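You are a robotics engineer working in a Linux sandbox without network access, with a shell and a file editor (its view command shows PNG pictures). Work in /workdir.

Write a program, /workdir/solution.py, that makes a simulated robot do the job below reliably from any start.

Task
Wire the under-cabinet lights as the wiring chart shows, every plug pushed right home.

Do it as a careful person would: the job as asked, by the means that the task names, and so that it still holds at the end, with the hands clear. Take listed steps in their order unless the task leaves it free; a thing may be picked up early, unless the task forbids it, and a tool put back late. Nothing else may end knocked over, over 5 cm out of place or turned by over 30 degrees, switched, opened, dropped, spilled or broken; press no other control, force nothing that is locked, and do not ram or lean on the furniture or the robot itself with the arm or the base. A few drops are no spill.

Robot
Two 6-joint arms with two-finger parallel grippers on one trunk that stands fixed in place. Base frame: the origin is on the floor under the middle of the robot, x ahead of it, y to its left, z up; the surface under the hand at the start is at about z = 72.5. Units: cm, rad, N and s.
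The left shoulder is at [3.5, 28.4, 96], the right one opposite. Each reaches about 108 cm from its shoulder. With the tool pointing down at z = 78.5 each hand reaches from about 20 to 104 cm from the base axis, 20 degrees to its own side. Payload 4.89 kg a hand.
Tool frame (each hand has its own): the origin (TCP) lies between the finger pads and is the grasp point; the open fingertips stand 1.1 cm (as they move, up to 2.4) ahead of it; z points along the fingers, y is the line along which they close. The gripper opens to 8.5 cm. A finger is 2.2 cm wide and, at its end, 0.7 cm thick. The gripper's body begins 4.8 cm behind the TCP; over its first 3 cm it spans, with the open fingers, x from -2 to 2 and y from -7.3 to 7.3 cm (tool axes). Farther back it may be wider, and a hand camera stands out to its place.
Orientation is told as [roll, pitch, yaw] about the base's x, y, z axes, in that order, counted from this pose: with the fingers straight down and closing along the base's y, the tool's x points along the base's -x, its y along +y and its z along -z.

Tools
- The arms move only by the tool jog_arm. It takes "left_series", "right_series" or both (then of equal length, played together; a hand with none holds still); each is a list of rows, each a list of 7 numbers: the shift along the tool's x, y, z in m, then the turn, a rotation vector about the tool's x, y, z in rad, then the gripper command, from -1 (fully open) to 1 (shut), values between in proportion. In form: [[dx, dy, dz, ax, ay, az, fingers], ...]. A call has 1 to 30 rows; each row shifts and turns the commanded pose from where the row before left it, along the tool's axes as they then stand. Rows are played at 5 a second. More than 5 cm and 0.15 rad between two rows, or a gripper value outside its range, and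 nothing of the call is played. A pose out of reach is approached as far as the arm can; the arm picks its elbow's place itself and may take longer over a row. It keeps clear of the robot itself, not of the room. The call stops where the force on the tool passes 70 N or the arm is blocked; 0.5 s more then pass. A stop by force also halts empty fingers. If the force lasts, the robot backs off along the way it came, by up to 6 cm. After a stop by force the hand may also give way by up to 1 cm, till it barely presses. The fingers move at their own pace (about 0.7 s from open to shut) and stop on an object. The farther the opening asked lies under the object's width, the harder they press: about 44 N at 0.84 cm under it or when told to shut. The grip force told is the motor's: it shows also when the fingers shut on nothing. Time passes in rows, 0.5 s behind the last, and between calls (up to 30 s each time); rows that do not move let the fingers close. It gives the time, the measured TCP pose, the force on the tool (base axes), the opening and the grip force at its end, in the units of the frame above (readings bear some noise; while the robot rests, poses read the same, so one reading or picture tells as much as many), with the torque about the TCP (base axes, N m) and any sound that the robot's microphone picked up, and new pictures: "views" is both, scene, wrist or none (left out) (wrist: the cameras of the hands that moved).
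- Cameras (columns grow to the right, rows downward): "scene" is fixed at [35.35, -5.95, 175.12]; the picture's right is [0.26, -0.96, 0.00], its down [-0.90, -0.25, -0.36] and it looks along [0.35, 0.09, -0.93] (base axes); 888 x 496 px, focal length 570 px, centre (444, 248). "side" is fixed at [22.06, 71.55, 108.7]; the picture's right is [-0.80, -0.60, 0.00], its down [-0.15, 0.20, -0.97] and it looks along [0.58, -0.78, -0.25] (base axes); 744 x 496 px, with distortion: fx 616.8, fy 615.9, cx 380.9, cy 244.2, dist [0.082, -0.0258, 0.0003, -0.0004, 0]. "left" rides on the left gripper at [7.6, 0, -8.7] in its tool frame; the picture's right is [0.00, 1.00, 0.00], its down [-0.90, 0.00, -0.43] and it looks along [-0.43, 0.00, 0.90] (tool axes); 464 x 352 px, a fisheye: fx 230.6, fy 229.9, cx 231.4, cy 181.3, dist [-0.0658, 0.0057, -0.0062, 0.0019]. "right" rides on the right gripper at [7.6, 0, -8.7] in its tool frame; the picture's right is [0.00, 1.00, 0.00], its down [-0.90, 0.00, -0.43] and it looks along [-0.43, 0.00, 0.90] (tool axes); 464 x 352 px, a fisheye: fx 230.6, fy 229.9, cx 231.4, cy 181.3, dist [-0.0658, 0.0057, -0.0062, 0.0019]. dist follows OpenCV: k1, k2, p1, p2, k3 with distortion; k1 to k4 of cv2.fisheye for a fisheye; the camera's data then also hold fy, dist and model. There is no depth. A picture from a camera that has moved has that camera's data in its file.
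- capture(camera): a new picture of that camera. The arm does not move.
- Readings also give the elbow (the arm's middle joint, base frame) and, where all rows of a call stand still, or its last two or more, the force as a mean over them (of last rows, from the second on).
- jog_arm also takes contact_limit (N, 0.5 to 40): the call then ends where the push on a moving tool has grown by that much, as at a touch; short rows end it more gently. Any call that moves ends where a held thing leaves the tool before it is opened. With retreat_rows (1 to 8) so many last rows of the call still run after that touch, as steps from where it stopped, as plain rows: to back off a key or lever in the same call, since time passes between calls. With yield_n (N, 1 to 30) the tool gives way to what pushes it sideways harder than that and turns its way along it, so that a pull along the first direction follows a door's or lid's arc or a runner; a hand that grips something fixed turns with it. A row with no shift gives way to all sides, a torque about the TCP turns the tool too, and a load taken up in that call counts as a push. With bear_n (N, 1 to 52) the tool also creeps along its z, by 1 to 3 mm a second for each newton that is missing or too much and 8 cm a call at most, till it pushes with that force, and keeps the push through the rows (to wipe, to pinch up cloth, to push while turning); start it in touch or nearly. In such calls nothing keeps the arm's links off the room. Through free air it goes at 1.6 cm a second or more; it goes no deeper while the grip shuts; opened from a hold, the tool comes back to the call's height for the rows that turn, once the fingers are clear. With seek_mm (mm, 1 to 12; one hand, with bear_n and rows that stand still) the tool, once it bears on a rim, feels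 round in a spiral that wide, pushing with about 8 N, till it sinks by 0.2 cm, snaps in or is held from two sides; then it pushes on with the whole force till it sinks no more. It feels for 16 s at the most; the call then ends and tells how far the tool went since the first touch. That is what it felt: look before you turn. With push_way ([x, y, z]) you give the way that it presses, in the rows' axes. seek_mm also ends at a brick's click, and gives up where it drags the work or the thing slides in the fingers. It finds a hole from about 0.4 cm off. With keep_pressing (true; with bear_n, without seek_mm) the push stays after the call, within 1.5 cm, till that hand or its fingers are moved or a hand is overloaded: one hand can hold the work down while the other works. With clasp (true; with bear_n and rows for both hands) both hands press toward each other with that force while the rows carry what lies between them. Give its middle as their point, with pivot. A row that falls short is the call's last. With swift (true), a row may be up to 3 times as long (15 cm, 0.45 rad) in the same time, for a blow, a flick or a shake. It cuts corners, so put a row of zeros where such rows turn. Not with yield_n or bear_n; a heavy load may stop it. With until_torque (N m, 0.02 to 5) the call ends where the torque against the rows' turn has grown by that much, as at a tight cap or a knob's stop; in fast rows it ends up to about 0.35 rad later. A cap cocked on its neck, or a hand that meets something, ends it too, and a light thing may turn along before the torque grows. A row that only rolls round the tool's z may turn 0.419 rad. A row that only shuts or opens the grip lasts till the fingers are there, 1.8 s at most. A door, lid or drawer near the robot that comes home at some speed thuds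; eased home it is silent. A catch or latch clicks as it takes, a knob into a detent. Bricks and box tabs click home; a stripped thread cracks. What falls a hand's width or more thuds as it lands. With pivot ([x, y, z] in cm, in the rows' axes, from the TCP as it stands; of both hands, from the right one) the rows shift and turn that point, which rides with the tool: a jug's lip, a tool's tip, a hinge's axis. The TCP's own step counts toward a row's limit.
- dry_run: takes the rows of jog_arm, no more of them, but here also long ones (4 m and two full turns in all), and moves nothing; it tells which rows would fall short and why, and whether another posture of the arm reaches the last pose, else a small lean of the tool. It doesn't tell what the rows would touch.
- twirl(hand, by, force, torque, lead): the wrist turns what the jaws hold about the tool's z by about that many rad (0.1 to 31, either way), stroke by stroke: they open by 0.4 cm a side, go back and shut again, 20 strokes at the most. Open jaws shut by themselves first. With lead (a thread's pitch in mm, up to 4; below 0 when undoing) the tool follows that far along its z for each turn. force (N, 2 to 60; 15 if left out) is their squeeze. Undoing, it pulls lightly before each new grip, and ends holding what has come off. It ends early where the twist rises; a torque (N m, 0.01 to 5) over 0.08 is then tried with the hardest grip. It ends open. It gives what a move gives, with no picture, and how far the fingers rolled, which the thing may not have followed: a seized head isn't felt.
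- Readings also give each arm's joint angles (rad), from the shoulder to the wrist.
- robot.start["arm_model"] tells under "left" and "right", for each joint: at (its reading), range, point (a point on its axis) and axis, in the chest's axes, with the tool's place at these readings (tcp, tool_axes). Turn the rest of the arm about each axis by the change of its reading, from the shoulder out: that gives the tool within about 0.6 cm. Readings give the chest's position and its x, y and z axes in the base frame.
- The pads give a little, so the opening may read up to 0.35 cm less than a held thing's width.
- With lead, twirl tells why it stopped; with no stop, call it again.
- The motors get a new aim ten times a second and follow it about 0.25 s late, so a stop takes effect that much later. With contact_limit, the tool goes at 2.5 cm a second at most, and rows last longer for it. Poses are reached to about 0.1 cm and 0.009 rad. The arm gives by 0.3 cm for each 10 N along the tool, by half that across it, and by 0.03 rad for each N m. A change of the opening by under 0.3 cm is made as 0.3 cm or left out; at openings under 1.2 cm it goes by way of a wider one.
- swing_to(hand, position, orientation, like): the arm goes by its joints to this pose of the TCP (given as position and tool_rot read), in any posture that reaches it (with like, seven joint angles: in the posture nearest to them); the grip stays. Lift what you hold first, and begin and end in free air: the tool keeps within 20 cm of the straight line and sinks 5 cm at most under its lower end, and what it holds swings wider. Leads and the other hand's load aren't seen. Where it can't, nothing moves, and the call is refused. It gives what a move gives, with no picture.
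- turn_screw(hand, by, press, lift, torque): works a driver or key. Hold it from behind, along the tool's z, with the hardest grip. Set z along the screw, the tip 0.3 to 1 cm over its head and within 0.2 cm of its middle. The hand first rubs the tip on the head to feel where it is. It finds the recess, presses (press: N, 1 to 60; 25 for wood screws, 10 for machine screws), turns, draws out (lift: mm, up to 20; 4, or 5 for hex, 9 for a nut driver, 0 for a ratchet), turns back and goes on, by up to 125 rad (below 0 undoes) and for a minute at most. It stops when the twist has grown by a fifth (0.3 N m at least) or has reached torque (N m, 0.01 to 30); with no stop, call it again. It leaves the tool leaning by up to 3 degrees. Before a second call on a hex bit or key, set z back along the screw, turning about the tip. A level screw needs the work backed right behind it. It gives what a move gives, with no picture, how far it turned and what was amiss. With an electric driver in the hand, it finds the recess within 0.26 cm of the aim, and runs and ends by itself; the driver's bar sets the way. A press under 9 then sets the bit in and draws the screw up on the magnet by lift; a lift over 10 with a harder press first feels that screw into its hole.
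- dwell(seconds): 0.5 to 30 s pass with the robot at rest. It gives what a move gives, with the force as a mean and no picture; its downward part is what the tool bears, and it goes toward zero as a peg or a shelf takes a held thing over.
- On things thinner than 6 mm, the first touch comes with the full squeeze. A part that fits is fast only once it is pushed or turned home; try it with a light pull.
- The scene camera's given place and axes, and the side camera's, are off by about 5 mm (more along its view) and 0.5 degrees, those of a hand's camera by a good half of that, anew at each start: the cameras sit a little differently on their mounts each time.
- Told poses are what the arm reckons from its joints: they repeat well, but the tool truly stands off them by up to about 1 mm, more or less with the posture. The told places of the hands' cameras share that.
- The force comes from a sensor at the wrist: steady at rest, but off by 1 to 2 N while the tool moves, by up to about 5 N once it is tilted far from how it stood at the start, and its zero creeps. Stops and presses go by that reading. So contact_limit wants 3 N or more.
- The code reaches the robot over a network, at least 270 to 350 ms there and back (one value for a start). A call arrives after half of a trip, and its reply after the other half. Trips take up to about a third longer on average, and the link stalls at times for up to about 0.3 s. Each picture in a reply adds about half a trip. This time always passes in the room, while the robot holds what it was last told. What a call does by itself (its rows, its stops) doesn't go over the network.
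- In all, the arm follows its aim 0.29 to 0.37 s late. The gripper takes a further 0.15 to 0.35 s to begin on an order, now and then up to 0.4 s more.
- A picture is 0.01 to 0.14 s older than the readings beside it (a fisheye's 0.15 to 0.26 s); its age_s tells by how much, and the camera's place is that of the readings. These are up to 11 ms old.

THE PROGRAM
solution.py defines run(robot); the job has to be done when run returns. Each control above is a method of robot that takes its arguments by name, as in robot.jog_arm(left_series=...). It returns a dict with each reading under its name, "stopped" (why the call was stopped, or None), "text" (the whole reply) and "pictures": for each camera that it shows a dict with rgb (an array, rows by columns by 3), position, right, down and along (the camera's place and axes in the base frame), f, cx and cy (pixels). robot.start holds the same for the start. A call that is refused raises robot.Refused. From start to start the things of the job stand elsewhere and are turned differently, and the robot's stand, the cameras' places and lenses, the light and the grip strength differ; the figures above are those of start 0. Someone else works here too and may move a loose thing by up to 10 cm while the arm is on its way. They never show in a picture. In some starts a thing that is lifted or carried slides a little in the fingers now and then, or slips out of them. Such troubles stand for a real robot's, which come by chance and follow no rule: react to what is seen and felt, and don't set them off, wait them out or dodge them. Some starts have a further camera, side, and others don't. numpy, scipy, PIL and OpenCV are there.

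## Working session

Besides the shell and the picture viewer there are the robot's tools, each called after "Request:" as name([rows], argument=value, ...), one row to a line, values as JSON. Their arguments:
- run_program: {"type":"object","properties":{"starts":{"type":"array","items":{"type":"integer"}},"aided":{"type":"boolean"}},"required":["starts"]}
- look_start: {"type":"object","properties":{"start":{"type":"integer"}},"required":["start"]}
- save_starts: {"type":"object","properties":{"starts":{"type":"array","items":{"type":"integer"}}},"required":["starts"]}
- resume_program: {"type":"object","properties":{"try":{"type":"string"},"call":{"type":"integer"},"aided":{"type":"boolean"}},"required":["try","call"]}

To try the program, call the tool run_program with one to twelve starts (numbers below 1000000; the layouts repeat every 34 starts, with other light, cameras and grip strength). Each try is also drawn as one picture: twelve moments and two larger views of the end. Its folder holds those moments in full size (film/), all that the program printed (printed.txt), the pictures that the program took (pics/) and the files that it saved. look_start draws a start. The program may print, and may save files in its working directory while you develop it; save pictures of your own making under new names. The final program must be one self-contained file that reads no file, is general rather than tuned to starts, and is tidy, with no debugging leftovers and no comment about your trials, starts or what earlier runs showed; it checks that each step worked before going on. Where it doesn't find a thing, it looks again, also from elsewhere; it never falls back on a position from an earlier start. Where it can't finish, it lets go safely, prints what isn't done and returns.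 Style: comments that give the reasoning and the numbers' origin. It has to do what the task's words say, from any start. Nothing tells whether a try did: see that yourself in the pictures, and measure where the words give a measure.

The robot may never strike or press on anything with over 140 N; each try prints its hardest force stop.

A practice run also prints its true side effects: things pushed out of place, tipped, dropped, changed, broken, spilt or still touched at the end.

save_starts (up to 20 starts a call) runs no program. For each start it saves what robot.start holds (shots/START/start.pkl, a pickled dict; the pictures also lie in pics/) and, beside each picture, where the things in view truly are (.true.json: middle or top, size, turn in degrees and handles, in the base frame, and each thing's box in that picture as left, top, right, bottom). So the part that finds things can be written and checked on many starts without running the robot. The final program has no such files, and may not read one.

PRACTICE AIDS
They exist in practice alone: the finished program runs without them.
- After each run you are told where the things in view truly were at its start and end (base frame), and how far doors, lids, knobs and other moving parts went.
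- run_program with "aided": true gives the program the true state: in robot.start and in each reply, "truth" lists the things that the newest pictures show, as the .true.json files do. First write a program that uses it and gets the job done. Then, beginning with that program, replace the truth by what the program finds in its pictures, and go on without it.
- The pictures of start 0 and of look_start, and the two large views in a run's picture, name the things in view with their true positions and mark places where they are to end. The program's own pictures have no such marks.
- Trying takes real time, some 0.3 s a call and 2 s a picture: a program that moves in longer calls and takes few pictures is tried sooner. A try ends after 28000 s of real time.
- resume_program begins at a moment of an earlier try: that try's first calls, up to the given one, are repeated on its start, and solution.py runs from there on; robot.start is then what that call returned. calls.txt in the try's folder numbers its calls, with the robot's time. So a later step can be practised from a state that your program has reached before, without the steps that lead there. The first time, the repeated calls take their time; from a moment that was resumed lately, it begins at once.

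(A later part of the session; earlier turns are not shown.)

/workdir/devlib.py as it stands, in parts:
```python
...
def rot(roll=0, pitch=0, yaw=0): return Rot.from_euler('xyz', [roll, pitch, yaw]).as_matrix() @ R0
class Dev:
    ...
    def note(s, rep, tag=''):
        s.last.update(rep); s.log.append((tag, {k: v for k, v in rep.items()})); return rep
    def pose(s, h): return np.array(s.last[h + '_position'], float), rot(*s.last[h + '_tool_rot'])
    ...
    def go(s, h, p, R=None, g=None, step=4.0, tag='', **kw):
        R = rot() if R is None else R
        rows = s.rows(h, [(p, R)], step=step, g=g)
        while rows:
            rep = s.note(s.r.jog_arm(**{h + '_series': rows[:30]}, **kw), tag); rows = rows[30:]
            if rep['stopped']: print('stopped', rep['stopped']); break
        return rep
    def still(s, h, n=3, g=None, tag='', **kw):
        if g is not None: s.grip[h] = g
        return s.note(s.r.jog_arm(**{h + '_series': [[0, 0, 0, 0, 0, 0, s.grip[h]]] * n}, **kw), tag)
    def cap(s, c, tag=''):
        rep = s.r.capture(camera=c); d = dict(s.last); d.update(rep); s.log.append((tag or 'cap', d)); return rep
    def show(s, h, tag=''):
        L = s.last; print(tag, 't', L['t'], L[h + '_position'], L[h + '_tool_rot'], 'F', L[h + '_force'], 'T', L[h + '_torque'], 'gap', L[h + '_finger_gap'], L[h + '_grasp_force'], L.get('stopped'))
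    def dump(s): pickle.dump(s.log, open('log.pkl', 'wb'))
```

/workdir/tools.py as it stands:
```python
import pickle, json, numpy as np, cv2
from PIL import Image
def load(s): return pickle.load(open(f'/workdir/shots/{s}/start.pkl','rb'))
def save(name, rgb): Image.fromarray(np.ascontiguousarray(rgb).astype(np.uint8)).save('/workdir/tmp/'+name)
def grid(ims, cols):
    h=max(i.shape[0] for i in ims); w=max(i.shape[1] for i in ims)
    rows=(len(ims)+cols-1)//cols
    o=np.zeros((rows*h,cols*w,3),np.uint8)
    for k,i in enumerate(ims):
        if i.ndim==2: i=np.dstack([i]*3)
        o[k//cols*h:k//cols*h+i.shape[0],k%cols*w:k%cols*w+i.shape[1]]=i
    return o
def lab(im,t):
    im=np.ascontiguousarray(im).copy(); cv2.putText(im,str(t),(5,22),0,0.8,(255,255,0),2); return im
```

View /workdir/tmp/a.png

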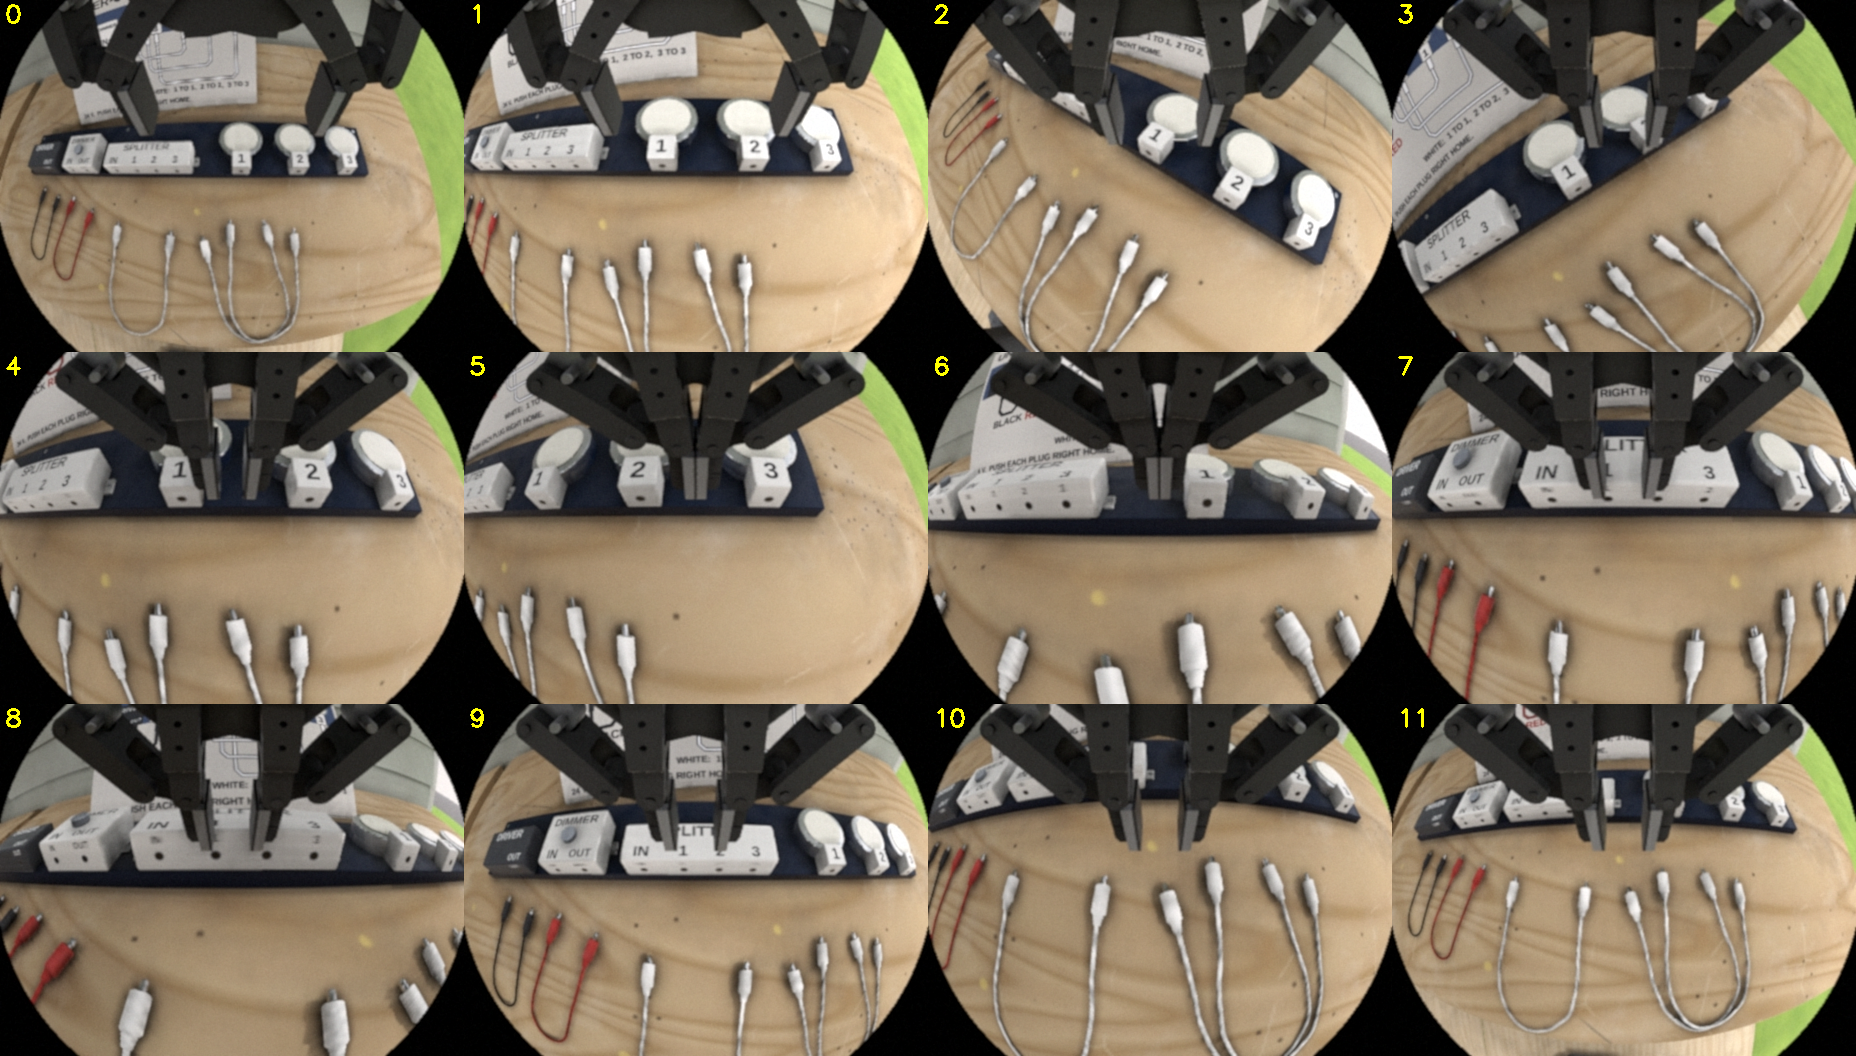

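View /workdir/tmp/b.png

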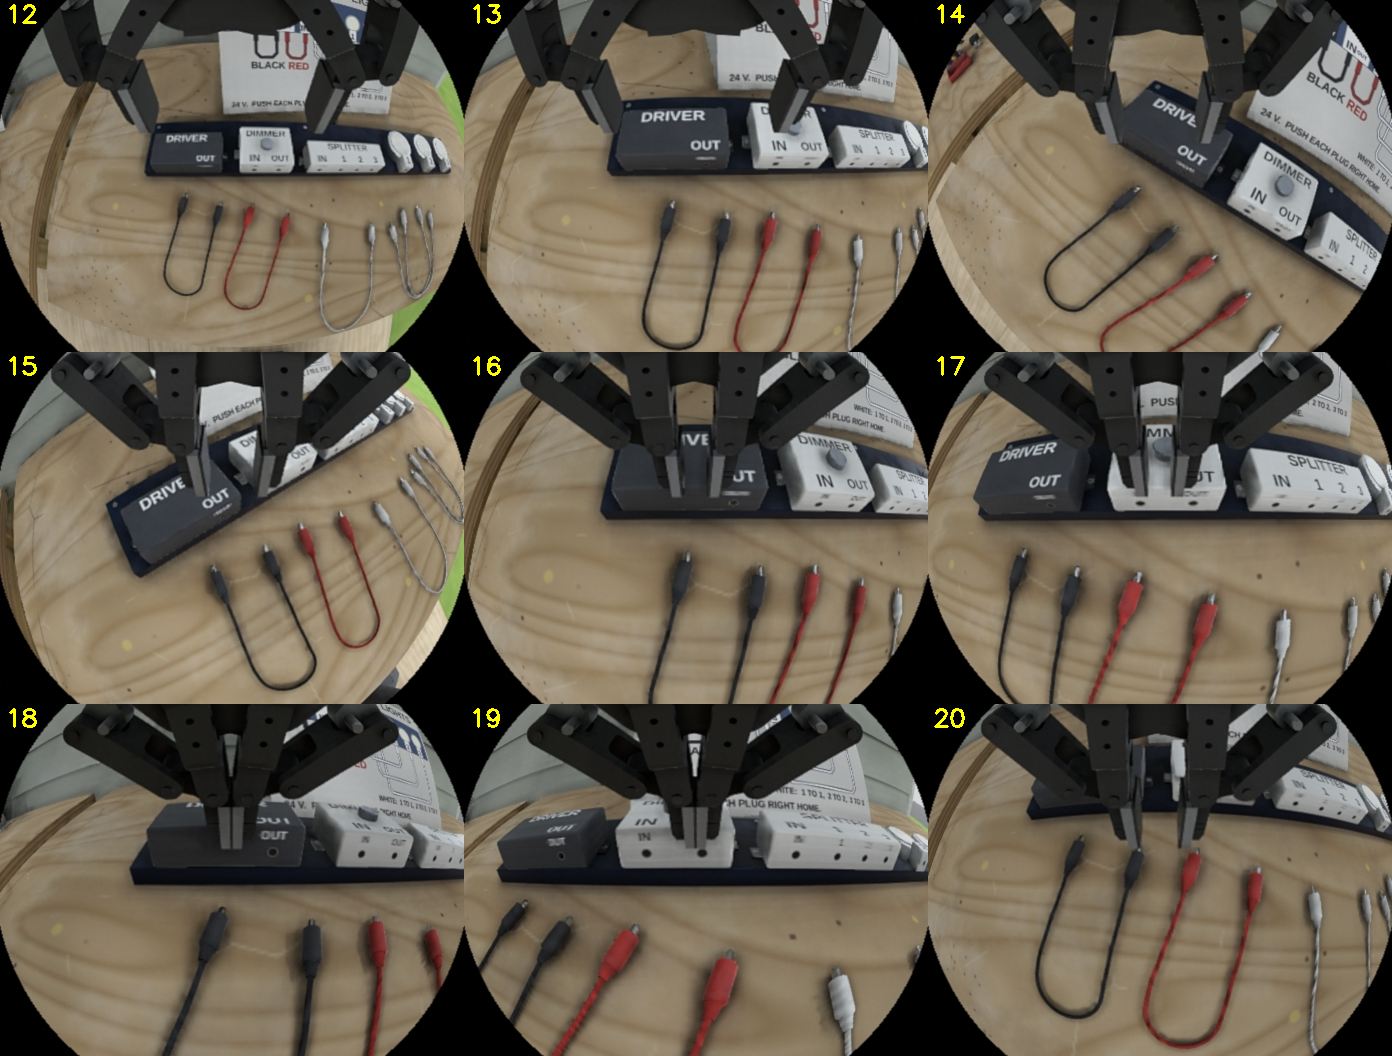

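```bash
cd /workdir; cat >> tools.py <<'E'
from scipy.spatial.transform import Rotation as Rot
def camR(p): return np.array([p['right'],p['down'],p['along']],float)
def proj(p,P):
    Q=(np.asarray(P,float)-p['position'])@camR(p).T
    if p.get('model')=='fisheye':
        r=np.hypot(Q[...,0],Q[...,1]); th=np.arctan2(r,Q[...,2]); k=p['dist']; t2=th*th
        d=th*(1+t2*(k[0]+t2*(k[1]+t2*(k[2]+t2*k[3]))))/np.maximum(r,1e-9)
        return np.stack([p['f']*Q[...,0]*d+p['cx'],p['fy']*Q[...,1]*d+p['cy']],-1)
    x=Q[...,0]/Q[...,2];y=Q[...,1]/Q[...,2]
    if 'dist' in p:
        k=p['dist'];r2=x*x+y*y;s=1+k[0]*r2+k[1]*r2*r2; x=x*s;y=y*s
    return np.stack([p['f']*x+p['cx'],p.get('fy',p['f'])*y+p['cy']],-1)
def ray(p,uv):
    uv=np.asarray(uv,float); x=(uv[...,0]-p['cx'])/p['f']; y=(uv[...,1]-p['cy'])/p['fy']
    d=np.hypot(x,y); th=d.copy(); k=p['dist']
    for _ in range(10):
        t2=th*th; th=d/(1+t2*(k[0]+t2*(k[1]+t2*(k[2]+t2*k[3]))))
    s=np.sin(th)/np.maximum(d,1e-9)
    return np.stack([x*s,y*s,np.cos(th)],-1)@camR(p)
def warp(p,P,interp=cv2.INTER_CUBIC):
    uv=proj(p,P).astype('f4'); return cv2.remap(p['rgb'],uv[...,0],uv[...,1],interp)
def topgrid(x0,x1,y0,y1,k,z):
    X,Y=np.meshgrid(np.arange(x1,x0,-1/k),np.arange(y1,y0,-1/k),indexing='ij'); return np.dstack([X,Y,X*0+z])
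def frontgrid(z0,z1,y0,y1,k,x):
    Z,Y=np.meshgrid(np.arange(z1,z0,-1/k),np.arange(y1,y0,-1/k),indexing='ij'); return np.dstack([Z*0+x,Y,Z])
def caps(run):
    L=pickle.load(open(f'/workdir/runs/{run}/log.pkl','rb'))
    return [(r,list(r['pictures'].values())[0]) for t,r in L if t=='cap']
E
cat > tri.py <<'E'
from tools import *
from scipy.optimize import least_squares
C=caps('003_start2')
# hand-read hole places in the turned montage: view -> {socket: (u,v)}
A={4:{7:(178,497),8:(310,499),9:(394,507)},5:{7:(537,501),8:(641,498),9:(766,499)},6:{3:(973,508),4:(1000,507),5:(1029,505),6:(1066,504),7:(1207,503),8:(1304,506),9:(1358,510)},
7:{1:(1452,501),2:(1479,500),3:(1546,498),4:(1602,497),5:(1657,497),6:(1707,498)},8:{1:(60,860),2:(86,858),3:(155,855),4:(210,854),5:(266,854),6:(314,856)}}
B={16:{0:(734,502),1:(827,506),2:(858,508)},17:{0:(1048,503),1:(1137,501),2:(1195,502),3:(1284,504),4:(1313,507),5:(1336,508)},18:{0:(273,852),1:(363,856),2:(394,858)},19:{0:(561,856),1:(646,853),2:(702,853),3:(794,856),4:(836,858),5:(864,859),6:(887,861)}}
def refine(p,u,v):
    g=cv2.GaussianBlur(p['rgb'].astype('f4').mean(2),(0,0),0.7)
    for _ in range(3):
        w=cv2.getRectSubPix(g,(11,11),(u,v)); m=np.clip((np.median(w)+w.min())/2-w,0,None); 
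        yy,xx=np.mgrid[-5:6,-5:6]; u+=(m*xx).sum()/m.sum(); v+=(m*yy).sum()/m.sum()
    return u,v
for D,off,cols in((A,0,4),(B,12,3)):
    obs=[]
    for i,d in D.items():
        p=C[i][1]; k=i-off
        for s,(u,v) in d.items():
            u=463-(u-k%cols*464); v=351-(v-k//cols*352); obs.append((s,p,refine(p,float(u),float(v))))
    for s in range(10):
        o=[x for x in obs if x[0]==s]
        if len(o)<2: continue
        r=least_squares(lambda P:np.concatenate([proj(p,P)-uv for _,p,uv in o]),[85,0,75]); print(s,len(o),r.x.round(2),np.abs(r.fun).max().round(2))
E
python3 tri.py
```

```text
1 2 [81.69  9.93 76.51] 0.55
2 2 [82.88  7.36 75.8 ] 0.18
3 3 [82.99  0.3  75.72] 0.55
4 3 [83.17 -3.78 75.63] 1.06
5 3 [83.02 -7.47 75.7 ] 0.56
6 3 [ 83.02 -11.06  75.7 ] 0.59
7 3 [ 82.41 -21.37  76.27] 4.77
8 3 [ 83.03 -30.96  75.68] 0.49
9 3 [ 83.94 -41.15  73.65] 8.85
0 4 [83.11 19.15 75.66] 4.46
1 4 [82.59 11.56 76.11] 7.15
2 4 [82.56  7.62 76.4 ] 10.98
3 2 [81.82  1.07 76.65] 2.04
4 2 [81.58 -2.38 76.76] 0.09
5 2 [81.62 -5.63 76.75] 0.25
```

```bash
cd /workdir; python3 -c "
from tools import *
C=caps('003_start2')
G=frontgrid(72,79,-45,35,22,83.0)
ims=[lab(warp(C[i][1],G),i) for i in (4,6,7,8,16,17,18,19)]
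save('a.png',grid(ims,1))
"
```

```text
(no output)
```

View /workdir/tmp/a.png

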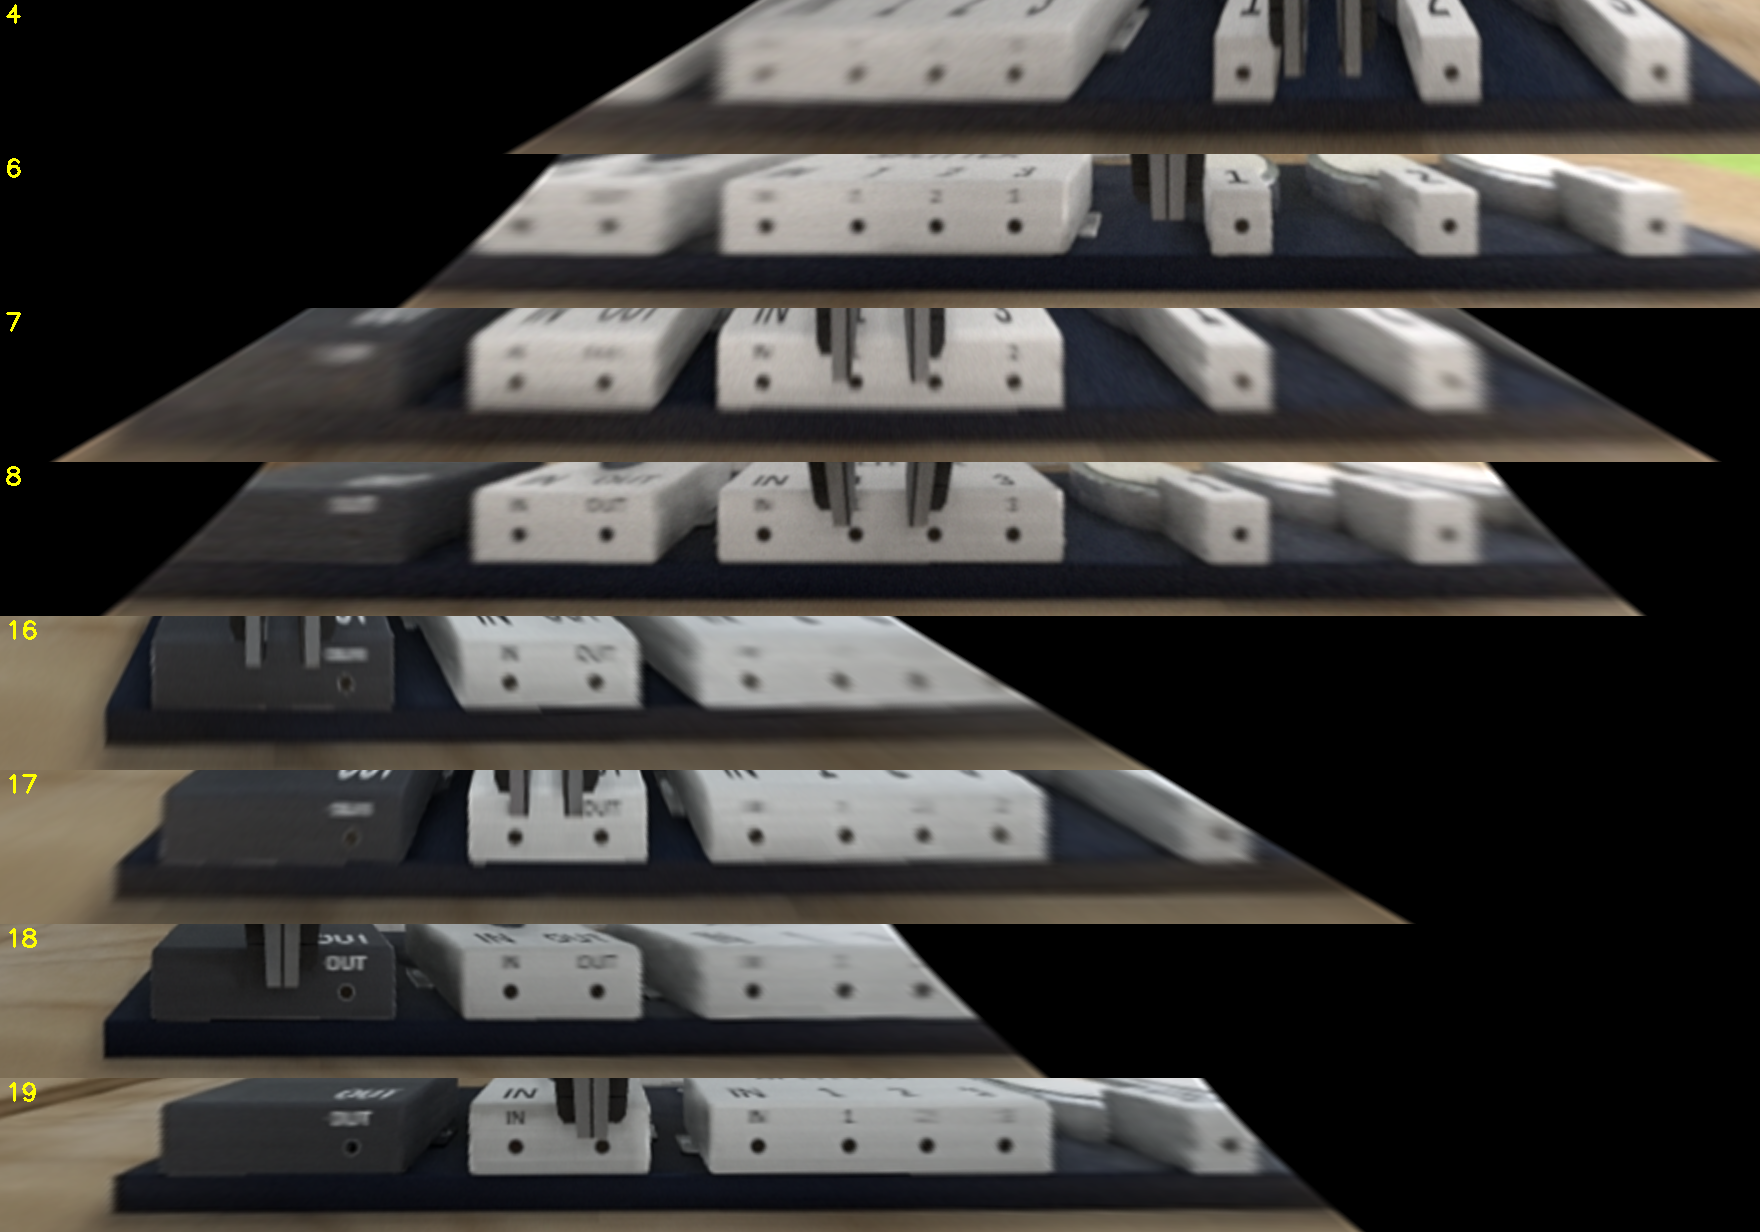

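```bash
cd /workdir; cat > ba.py <<'E'
from tools import *
from scipy.optimize import least_squares
C=caps('003_start2')
Y=np.array([19.1,11.55,7.55,0.3,-3.9,-7.5,-11.1,-21.4,-30.9,-40.3])
use={1:[6,7,8],2:[7,8,9],3:[5,6,7],4:[5,6,7,8,9],5:[7,8,9],6:[3,4,5,6,7,8],7:[1,2,3,5,6,7],8:[1,2,3,4,5,6,7],9:[2,3,4,5,6,7],14:[1,2],15:[1,2,3,4],16:[0,1,2,3],17:[0,1,2,3,4,5],18:[0,1,2,3,4],19:[0,1,2,3,4,5,6]}
obs=[]
for i,ss in use.items():
    p=C[i][1]
    for s in ss:
        y,z=Y[s],75.65
        for it in range(4):
            w=(0.8,0.6,.55,.55)[it]
            G=frontgrid(z-w,z+w,y-w,y+w,20,83.0); g=warp(p,G).astype('f4').mean(2)
            m=np.clip((np.median(g)*.6+.4*g.min())-g,0,None); c=(G*m[...,None]).sum((0,1))/m.sum(); y,z=c[1],c[2]
        obs.append((i,s,proj(p,c)))
def fix(p,c):
    q=dict(p); R=camR(p); q['position']=p['position']+c[:3]@R; R2=Rot.from_rotvec(c[3:]).as_matrix().T@R
    q['right'],q['down'],q['along']=R2; return q
def res(v):
    out=[]
    for i,s,uv in obs:
        c=v[13:19] if i<12 else v[19:25]
        out.append(proj(fix(C[i][1],c),[v[10]+v[12]*v[s],v[s],v[11]])-uv)
    return np.concatenate(out+[v[13:25]/np.array([.3,.3,.3,.005,.005,.005]*2)*.3])
r=least_squares(res,np.r_[Y,83,75.65,0,np.zeros(12)],loss='soft_l1',f_scale=.4)
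np.set_printoptions(suppress=True,linewidth=160)
print(r.x[:13].round(3),'\n',np.diff(r.x[:10]).round(2),'\n',r.x[13:19].round(4),r.x[19:].round(4))
e=r.fun[:-12].reshape(-1,2)
for i in use: print(i,[tuple(e[k].round(1).tolist()) for k,o in enumerate(obs) if o[0]==i])
ims=[lab(warp(fix(C[i][1],r.x[19:] if i>11 else r.x[13:19]),topgrid(x-3.5,x+3.5,y-2,y+2,60,73.15)),i) for i,x,y in((19,74.3,6.6),(19,76.2,12.3),(18,77.8,23.1),(6,73.4,-19.7),(10,70.8,-16),(8,72.1,-.2))]
save('a.png',grid(ims,6))
E
python3 ba.py
```

```text
[ 19.199  11.61    7.6     0.391  -3.801  -7.422 -11.023 -21.414 -30.915 -40.409  82.967  75.807  -0.001] 
 [ -7.59  -4.01  -7.21  -4.19  -3.62  -3.6  -10.39  -9.5   -9.49] 
 [ 0.0152 -0.046  -0.1694 -0.005   0.0018 -0.0003] [-0.0789 -0.2226 -0.2568 -0.0052  0.003   0.0019]
1 [(-0.2, 0.2), (-0.2, 0.1), (-0.1, 0.2)]
2 [(-0.2, -0.1), (-0.1, -0.0), (-0.2, -0.0)]
3 [(0.1, -0.3), (0.2, -0.4), (0.0, -0.4)]
4 [(-0.1, 0.1), (-0.1, 0.1), (0.1, -0.1), (0.2, -0.1), (0.1, -0.1)]
5 [(0.0, -0.1), (0.0, -0.1), (0.1, -0.1)]
6 [(-0.1, 0.0), (0.0, -0.1), (-0.2, -0.0), (-0.1, -0.1), (-0.1, -0.1), (-0.1, -0.1)]
7 [(-0.1, 0.2), (-0.0, 0.2), (-0.1, 0.1), (0.1, -0.0), (0.0, 0.1), (0.1, 0.0)]
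8 [(0.1, 0.1), (0.1, 0.0), (0.1, 0.1), (-0.1, -0.3), (-0.0, -0.0), (0.0, 0.1), (-0.0, 0.1)]
9 [(0.0, 0.2), (0.1, 0.1), (0.2, 0.1), (0.1, 0.1), (0.1, 0.2), (-0.0, 0.2)]
14 [(0.3, -0.3), (0.3, -0.3)]
15 [(-5.0, 1.9), (0.2, -0.2), (0.3, -0.2), (-2.8, 6.3)]
16 [(-0.1, -0.1), (0.1, 0.1), (0.1, 0.1), (0.1, 0.1)]
17 [(-0.2, -0.1), (0.0, -0.1), (-0.0, -0.1), (-0.1, -0.0), (-0.0, 0.0), (-0.1, 0.0)]
18 [(0.1, -0.0), (0.1, -0.0), (0.1, -0.0), (-0.0, 0.0), (0.1, -0.1)]
19 [(0.3, 0.3), (-0.0, 0.1), (-0.4, -0.3), (-0.1, 0.2), (0.1, 0.1), (-0.1, 0.2), (-0.0, 0.1)]
```

View /workdir/tmp/a.png

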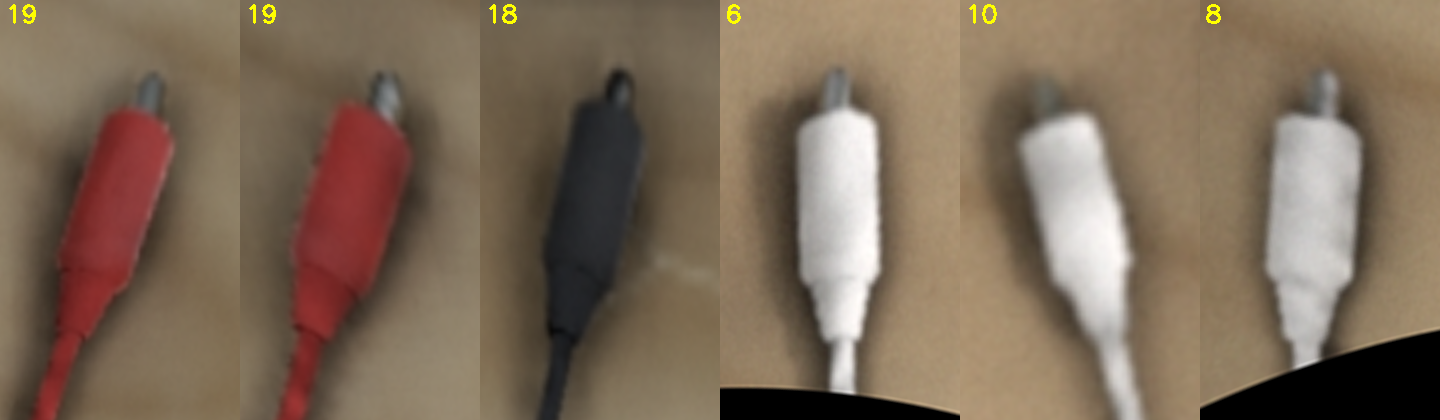

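```bash
cd /workdir; cat devlib.py > solution.py; cat >> solution.py <<'E'
def G(gap): return 1-2*gap/8.5
def run(robot):
    d = Dev(robot); t0=time.time()
    h='left'
    d.go(h,[75,30,82],g=G(2.6))
    for gap in (2.6,1.3):
        d.go(h,[75,30,75.6],g=G(gap)); d.still(h,3); d.show(h,'pre')
        d.go(h,[75,30,74.2],step=0.1,contact_limit=4); d.show(h,'touch'); d.still(h,3); d.show(h,'rest')
        d.go(h,[75,30,78])
    def pick(x,y,yaw,back=0.3):
        a=np.radians(yaw); p=np.array([x-back*np.cos(a),y-back*np.sin(a),75.05])
        d.go(h,p+[0,0,4],rot(yaw=a),g=G(2.6)); d.cap(h)
        d.go(h,p,rot(yaw=a),step=1.5); d.show(h,'down'); d.cap(h)
        d.still(h,4,g=1); d.show(h,'grip'); d.cap(h)
        d.go(h,p+[0,0,4],rot(yaw=a),step=1.5); d.show(h,'up'); d.cap(h)
    pick(76.4,17.3,-13)
    z=75.05+75.8-73.15; x=83-2.55
    d.go(h,[x-1.5,11.6,z]); d.go(h,[x-.4,11.6,z]); d.show(h,'pre'); d.cap(h)
    for i in range(20):
        d.note(robot.jog_arm(left_series=[[-.001,0,0,0,0,0,1],[0,0,0,0,0,0,1],[0,0,0,0,0,0,1],[0,0,0,0,0,0,1]])); d.show(h,i)
        if 'sound' in d.last['text']: print(d.last['text'])
        if i%4==3: d.cap(h)
        if abs(d.last['left_force'][0])>45: break
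    d.still(h,4,g=G(2.6)); d.show(h,'open'); d.cap(h)
    p,R=d.pose(h); d.go(h,p+[0,0,4]); d.cap(h)
    pick(77.8,23.1,-13)
    d.go(h,[x-1.5,19.2,z]); d.go(h,[x-.3,19.2+.25,z+.15]); d.show(h,'pre'); d.cap(h)
    rep=d.still(h,5,bear_n=25,seek_mm=5,push_way=[-1,0,0]); print(rep['text']); print(list(rep)); d.cap(h)
    d.still(h,4,g=G(2.6)); d.show(h,'open'); d.cap(h)
    p,R=d.pose(h); d.go(h,p+[0,0,4]); d.cap(h)
    d.go(h,[80,22,80],rot(0,-.5,0)); d.cap(h)
    d.dump(); print(time.time()-t0)
E
```

```text
(no output)
```

Request:
run_program(starts=[2])

```text
start 2: the program ran to its end; ended at 99 s after 70 calls; force stops 0; side effects: none; picture: runs/004_start2/film.png
truly, at the start (base frame, cm): black lead middle [68.5, 22.1, 72.8]; black plug middle [77.8, 23.1, 73.1], turned -103.0 degrees; black plug middle [76.4, 17.3, 73.1], turned -103.0 degrees; red lead middle [66.6, 12.3, 72.7]; red plug middle [76.2, 12.3, 73.1], turned -108.0 degrees; red plug middle [74.3, 6.6, 73.1], turned -108.0 degrees; white lead middle [61.0, -4.4, 72.7]; white plug middle [72.1, -0.2, 73.1], turned -94.0 degrees; white plug middle [71.4, -10.2, 73.1], turned -94.0 degrees; white lead middle [61.7, -23.5, 72.7]; white plug middle [70.8, -16.0, 73.1], turned -76.0 degrees; white plug middle [73.3, -25.6, 73.1], turned -76.0 degrees; white lead middle [61.8, -24.9, 72.8]; white plug middle [73.4, -19.7, 73.1], turned -89.0 degrees; white plug middle [71.8, -30.1, 73.1], turned -87.0 degrees
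truly, at the end (base frame, cm): black lead middle [73.0, 15.3, 74.4]; black plug middle [81.7, 19.1, 75.6], turned -91.0 degrees; black plug middle [81.7, 11.5, 75.7], turned -90.0 degrees; red lead middle [66.6, 12.3, 72.7]; red plug middle [76.2, 12.3, 73.1], turned -108.0 degrees; red plug middle [74.3, 6.6, 73.1], turned -108.0 degrees; white lead middle [61.0, -4.4, 72.7]; white plug middle [72.1, -0.2, 73.1], turned -94.0 degrees; white plug middle [71.4, -10.2, 73.1], turned -94.0 degrees; white lead middle [61.7, -23.5, 72.7]; white plug middle [70.8, -16.0, 73.1], turned -76.0 degrees; white plug middle [73.3, -25.6, 73.1], turned -76.0 degrees; white lead middle [61.8, -24.9, 72.8]; white plug middle [73.4, -19.7, 73.1], turned -89.0 degrees; white plug middle [71.8, -30.1, 73.1], turned -87.0 degrees; wiring chart middle [108.1, -3.4, 85.8], turned -85.0 degrees
4 [81.37, 11.53, 77.66] [-0.004, 0.018, 0.002] F [-20.0, -2.5, 2.1] T [0.1, -0.12, -0.02] gap 1.24 32.0 None
19 t 68.1 [81.39, 11.53, 77.66] [-0.003, 0.021, 0.0] F [-22.6, -2.6, 2.6] T [0.13, -0.02, -0.02] gap 1.24 31.6 None
open t 71.1 [81.38, 11.53, 77.65] [-0.003, 0.021, 0.0] F [-2.1, -1.2, -1.6] T [0.15, -0.28, 0.01] gap 2.6 0.1 None
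down t 77.1 [77.54, 23.14, 75.34] [-0.004, 0.0, -0.223] F [-2.4, -2.8, 5.9] T [-0.03, -0.05, 0.03] gap 2.64 1.4 None
grip t 79.7 [77.58, 23.23, 75.2] [0.004, 0.002, -0.223] F [-2.1, -2.0, 4.8] T [0.04, -0.17, 0.01] gap 1.24 31.8 None
up t 81.7 [77.47, 23.21, 78.88] [-0.004, -0.002, -0.232] F [-1.7, -0.2, -0.7] T [0.03, -0.26, 0.0] gap 1.24 32.1 None
pre t 84.7 [79.93, 19.43, 77.77] [0.003, 0.013, -0.005] F [-7.0, -0.6, 0.5] T [0.11, -0.01, 0.01] gap 1.24 31.8 None
t: 91.8
left_position: [81.29, 19.2, 77.62]
left_tool_rot: [-0.021, 0.159, -0.017]
left_force: [-2.4, -0.7, -0.1]
left_mean force: [-14.59, -0.72, 0.75]
left_torque: [0.04, -0.05, 0.01]
left_finger_gap: 1.2
left_grasp_force: 32.0
left_joint angles: [0.112, 0.991, 0.0, 1.005, 1.84, 1.534, 0.093]
left_elbow: [41.3, 37.3, 119.29]
right_position: [67.06, -44.0, 101.59]
right_tool_rot: [0.0, 0.002, 0.003]
right_force: [-0.1, -0.2, 0.1]
right_mean force: [0.03, -0.48, -0.69]
right_torque: [0.05, -0.02, -0.01]
right_finger_gap: 8.52
right_grasp_force: 0.1
right_joint angles: [-0.253, 0.286, 0.0, 1.567, 1.854, 1.571, -0.257]
right_elbow: [17.8, -44.32, 136.81]
left joints allow a turn about the tool's z of: [3.142, -2.967]
the left tool went since the first touch: [1.37, -0.25, -0.15]
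chest position: [0.01, -0.0, 96.0]
chest axes: [[1.0, 0.0, 0.0001], [0.0, 1.0, 0.0], [-0.0001, 0.0, 1.0]]
heard: snap
stopped in row 5 (left hand): it sank and bears again, or is held from two sides; the commanded pose is now the measured one
['stopped', 'text', 't', 'left_position', 'left_tool_rot', 'left_force', 'left_mean force', 'left_torque', 'left_finger_gap', 'left_grasp_force', 'left_joint angles', 'left_elbow', 'right_position', 'right_tool_rot', 'right_force', 'right_mean force', 'right_torque', 'right_finger_gap', 'right_grasp_force', 'right_joint angles', 'right_elbow', "left joints allow a turn about the tool's z of", 'the left tool went since the first touch', 'chest position', 'chest axes', 'heard', 'stopped in row 5 (left hand)', 'pictures']
open t 94.5 [81.29, 19.19, 77.62] [-0.021, 0.159, -0.017] F [-0.9, -0.2, -0.4] T [0.01, -0.1, 0.0] gap 2.6 0.0 None
103.27784252166748
```

```bash
cd /workdir; grep -v '^left\|^right\|^chest' runs/004_start2/printed.txt | head -70| cut -c1-150; python3 -c "
from tools import *
C=caps('004_start2')
ims=[lab(cv2.resize(p['rgb'][::-1,::-1][70:230,152:312],None,fx=2,fy=2,interpolation=cv2.INTER_CUBIC),i) for i,(r,p) in enumerate(C)]
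save('a.png',grid(ims,6))
"
```

```text
pre t 5.5 [75.01, 30.03, 75.6] [-0.002, -0.002, 0.002] F [-0.6, -0.6, 0.0] T [0.08, -0.09, 0.03] gap 2.6 0.1 None
stopped stopped in row 10 (left hand): the force on the tool changed by as much as was asked; the commanded pose now lies on the row's line, as far al
touch t 8.4 [74.98, 30.02, 74.89] [0.0, 0.0, 0.0] F [-0.9, -1.2, 0.5] T [0.13, -0.14, 0.02] gap 2.6 0.1 stopped in row 10 (left hand): the force on th
rest t 9.9 [74.98, 30.02, 74.89] [0.002, -0.002, 0.0] F [-1.0, -0.9, -0.1] T [0.13, -0.13, 0.01] gap 2.6 0.1 None
pre t 14.3 [75.01, 29.97, 75.6] [0.0, 0.004, -0.002] F [-0.8, -1.6, -0.5] T [0.24, -0.12, 0.02] gap 1.32 0.0 None
stopped stopped in row 10 (left hand): the force on the tool changed by as much as was asked; the commanded pose now lies on the row's line, as far al
touch t 17.2 [75.01, 29.96, 74.93] [0.0, 0.002, -0.002] F [-0.5, -1.1, 0.2] T [0.16, -0.1, 0.01] gap 1.32 0.1 stopped in row 10 (left hand): the force
rest t 18.8 [75.01, 29.95, 74.93] [0.0, 0.004, -0.002] F [-0.8, -1.0, 0.0] T [0.15, -0.08, 0.01] gap 1.32 0.1 None
down t 23.6 [76.1, 17.39, 75.04] [-0.002, -0.002, -0.227] F [-1.0, -0.9, 0.3] T [0.12, -0.13, 0.01] gap 2.6 0.0 None
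grip t 26.3 [76.09, 17.39, 75.05] [-0.002, -0.002, -0.227] F [-0.7, -0.8, 0.5] T [0.12, -0.1, 0.01] gap 1.24 31.8 None
up t 28.2 [76.18, 17.39, 79.05] [-0.003, 0.005, -0.227] F [-0.7, 0.1, -0.5] T [0.0, -0.09, -0.02] gap 1.24 32.2 None
pre t 31.2 [80.0, 11.66, 77.64] [0.002, 0.003, -0.004] F [-1.0, -1.9, -0.6] T [0.27, -0.13, 0.0] gap 1.24 32.4 None
0 t 33.4 [80.14, 11.65, 77.64] [0.002, 0.003, -0.004] F [-1.9, -1.5, -1.0] T [0.21, -0.26, 0.01] gap 1.24 31.9 None
1 t 35.1 [80.25, 11.64, 77.63] [0.002, 0.003, -0.004] F [-1.8, -1.5, -1.5] T [0.2, -0.25, 0.01] gap 1.24 31.3 None
2 t 36.9 [80.34, 11.65, 77.63] [0.002, 0.003, -0.004] F [-1.9, -1.4, -1.2] T [0.19, -0.26, 0.0] gap 1.24 32.3 None
3 t 38.6 [80.43, 11.55, 77.65] [-0.005, 0.004, 0.0] F [-1.0, -3.7, -1.6] T [0.06, -0.21, -0.08] gap 1.24 31.3 None
4 t 40.8 [80.46, 11.54, 77.65] [-0.005, 0.005, 0.0] F [-2.9, -3.5, -0.9] T [0.04, -0.18, -0.07] gap 1.24 31.9 None
5 t 42.5 [80.56, 11.53, 77.63] [-0.006, 0.007, 0.0] F [-3.4, -3.7, -0.5] T [0.04, -0.11, -0.07] gap 1.24 31.6 None
6 t 44.2 [80.61, 11.53, 77.64] [-0.006, 0.007, 0.0] F [-4.3, -3.3, -0.2] T [0.03, -0.12, -0.06] gap 1.24 31.8 None
7 t 45.9 [80.66, 11.53, 77.64] [-0.006, 0.009, 0.0] F [-5.4, -3.0, 0.3] T [0.0, -0.16, -0.05] gap 1.24 31.8 None
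8 t 48.1 [80.75, 11.54, 77.67] [-0.005, 0.01, 0.0] F [-7.5, -3.4, 0.9] T [0.03, -0.17, -0.06] gap 1.24 31.3 None
9 t 49.9 [80.79, 11.53, 77.67] [-0.005, 0.01, 0.0] F [-8.5, -3.1, 1.6] T [0.04, -0.09, -0.05] gap 1.24 31.9 None
10 t 51.6 [80.87, 11.54, 77.65] [-0.003, 0.012, 0.0] F [-10.9, -2.9, 2.6] T [0.06, -0.05, -0.04] gap 1.24 31.9 None
11 t 53.4 [80.91, 11.54, 77.66] [-0.003, 0.014, 0.0] F [-12.0, -2.8, 2.8] T [0.07, -0.03, -0.05] gap 1.24 31.9 None
12 t 55.5 [80.97, 11.54, 77.66] [-0.003, 0.014, 0.0] F [-14.8, -2.3, 3.2] T [0.0, -0.11, -0.04] gap 1.24 31.8 None
13 t 57.2 [81.0, 11.54, 77.66] [-0.003, 0.016, 0.0] F [-15.6, -2.2, 3.7] T [0.01, -0.08, -0.04] gap 1.24 31.4 None
14 t 59.0 [81.15, 11.53, 77.66] [-0.003, 0.016, 0.0] F [-14.2, -3.0, 2.5] T [0.07, -0.01, -0.05] gap 1.24 31.7 None
15 t 60.7 [81.2, 11.53, 77.66] [-0.003, 0.016, 0.0] F [-14.5, -2.8, 2.6] T [0.06, -0.04, -0.04] gap 1.24 31.9 None
16 t 62.9 [81.34, 11.53, 77.66] [-0.003, 0.016, 0.0] F [-14.7, -3.6, 1.4] T [0.16, -0.06, -0.03] gap 1.24 31.6 None
17 t 64.7 [81.37, 11.53, 77.66] [-0.003, 0.016, 0.0] F [-15.7, -3.1, 1.4] T [0.14, -0.09, -0.02] gap 1.24 31.9 None
18 t 66.4 [81.37, 11.53, 77.66] [-0.004, 0.018, 0.002] F [-20.0, -2.5, 2.1] T [0.1, -0.12, -0.02] gap 1.24 32.0 None
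19 t 68.1 [81.39, 11.53, 77.66] [-0.003, 0.021, 0.0] F [-22.6, -2.6, 2.6] T [0.13, -0.02, -0.02] gap 1.24 31.6 None
open t 71.1 [81.38, 11.53, 77.65] [-0.003, 0.021, 0.0] F [-2.1, -1.2, -1.6] T [0.15, -0.28, 0.01] gap 2.6 0.1 None
down t 77.1 [77.54, 23.14, 75.34] [-0.004, 0.0, -0.223] F [-2.4, -2.8, 5.9] T [-0.03, -0.05, 0.03] gap 2.64 1.4 None
grip t 79.7 [77.58, 23.23, 75.2] [0.004, 0.002, -0.223] F [-2.1, -2.0, 4.8] T [0.04, -0.17, 0.01] gap 1.24 31.8 None
up t 81.7 [77.47, 23.21, 78.88] [-0.004, -0.002, -0.232] F [-1.7, -0.2, -0.7] T [0.03, -0.26, 0.0] gap 1.24 32.1 None
pre t 84.7 [79.93, 19.43, 77.77] [0.003, 0.013, -0.005] F [-7.0, -0.6, 0.5] T [0.11, -0.01, 0.01] gap 1.24 31.8 None
t: 91.8
the left tool went since the first touch: [1.37, -0.25, -0.15]
heard: snap
stopped in row 5 (left hand): it sank and bears again, or is held from two sides; the commanded pose is now the measured one
['stopped', 'text', 't', 'left_position', 'left_tool_rot', 'left_force', 'left_mean force', 'left_torque', 'left_finger_gap', 'left_grasp_force', 'lef
open t 94.5 [81.29, 19.19, 77.62] [-0.021, 0.159, -0.017] F [-0.9, -0.2, -0.4] T [0.01, -0.1, 0.0] gap 2.6 0.0 None
103.27784252166748
```

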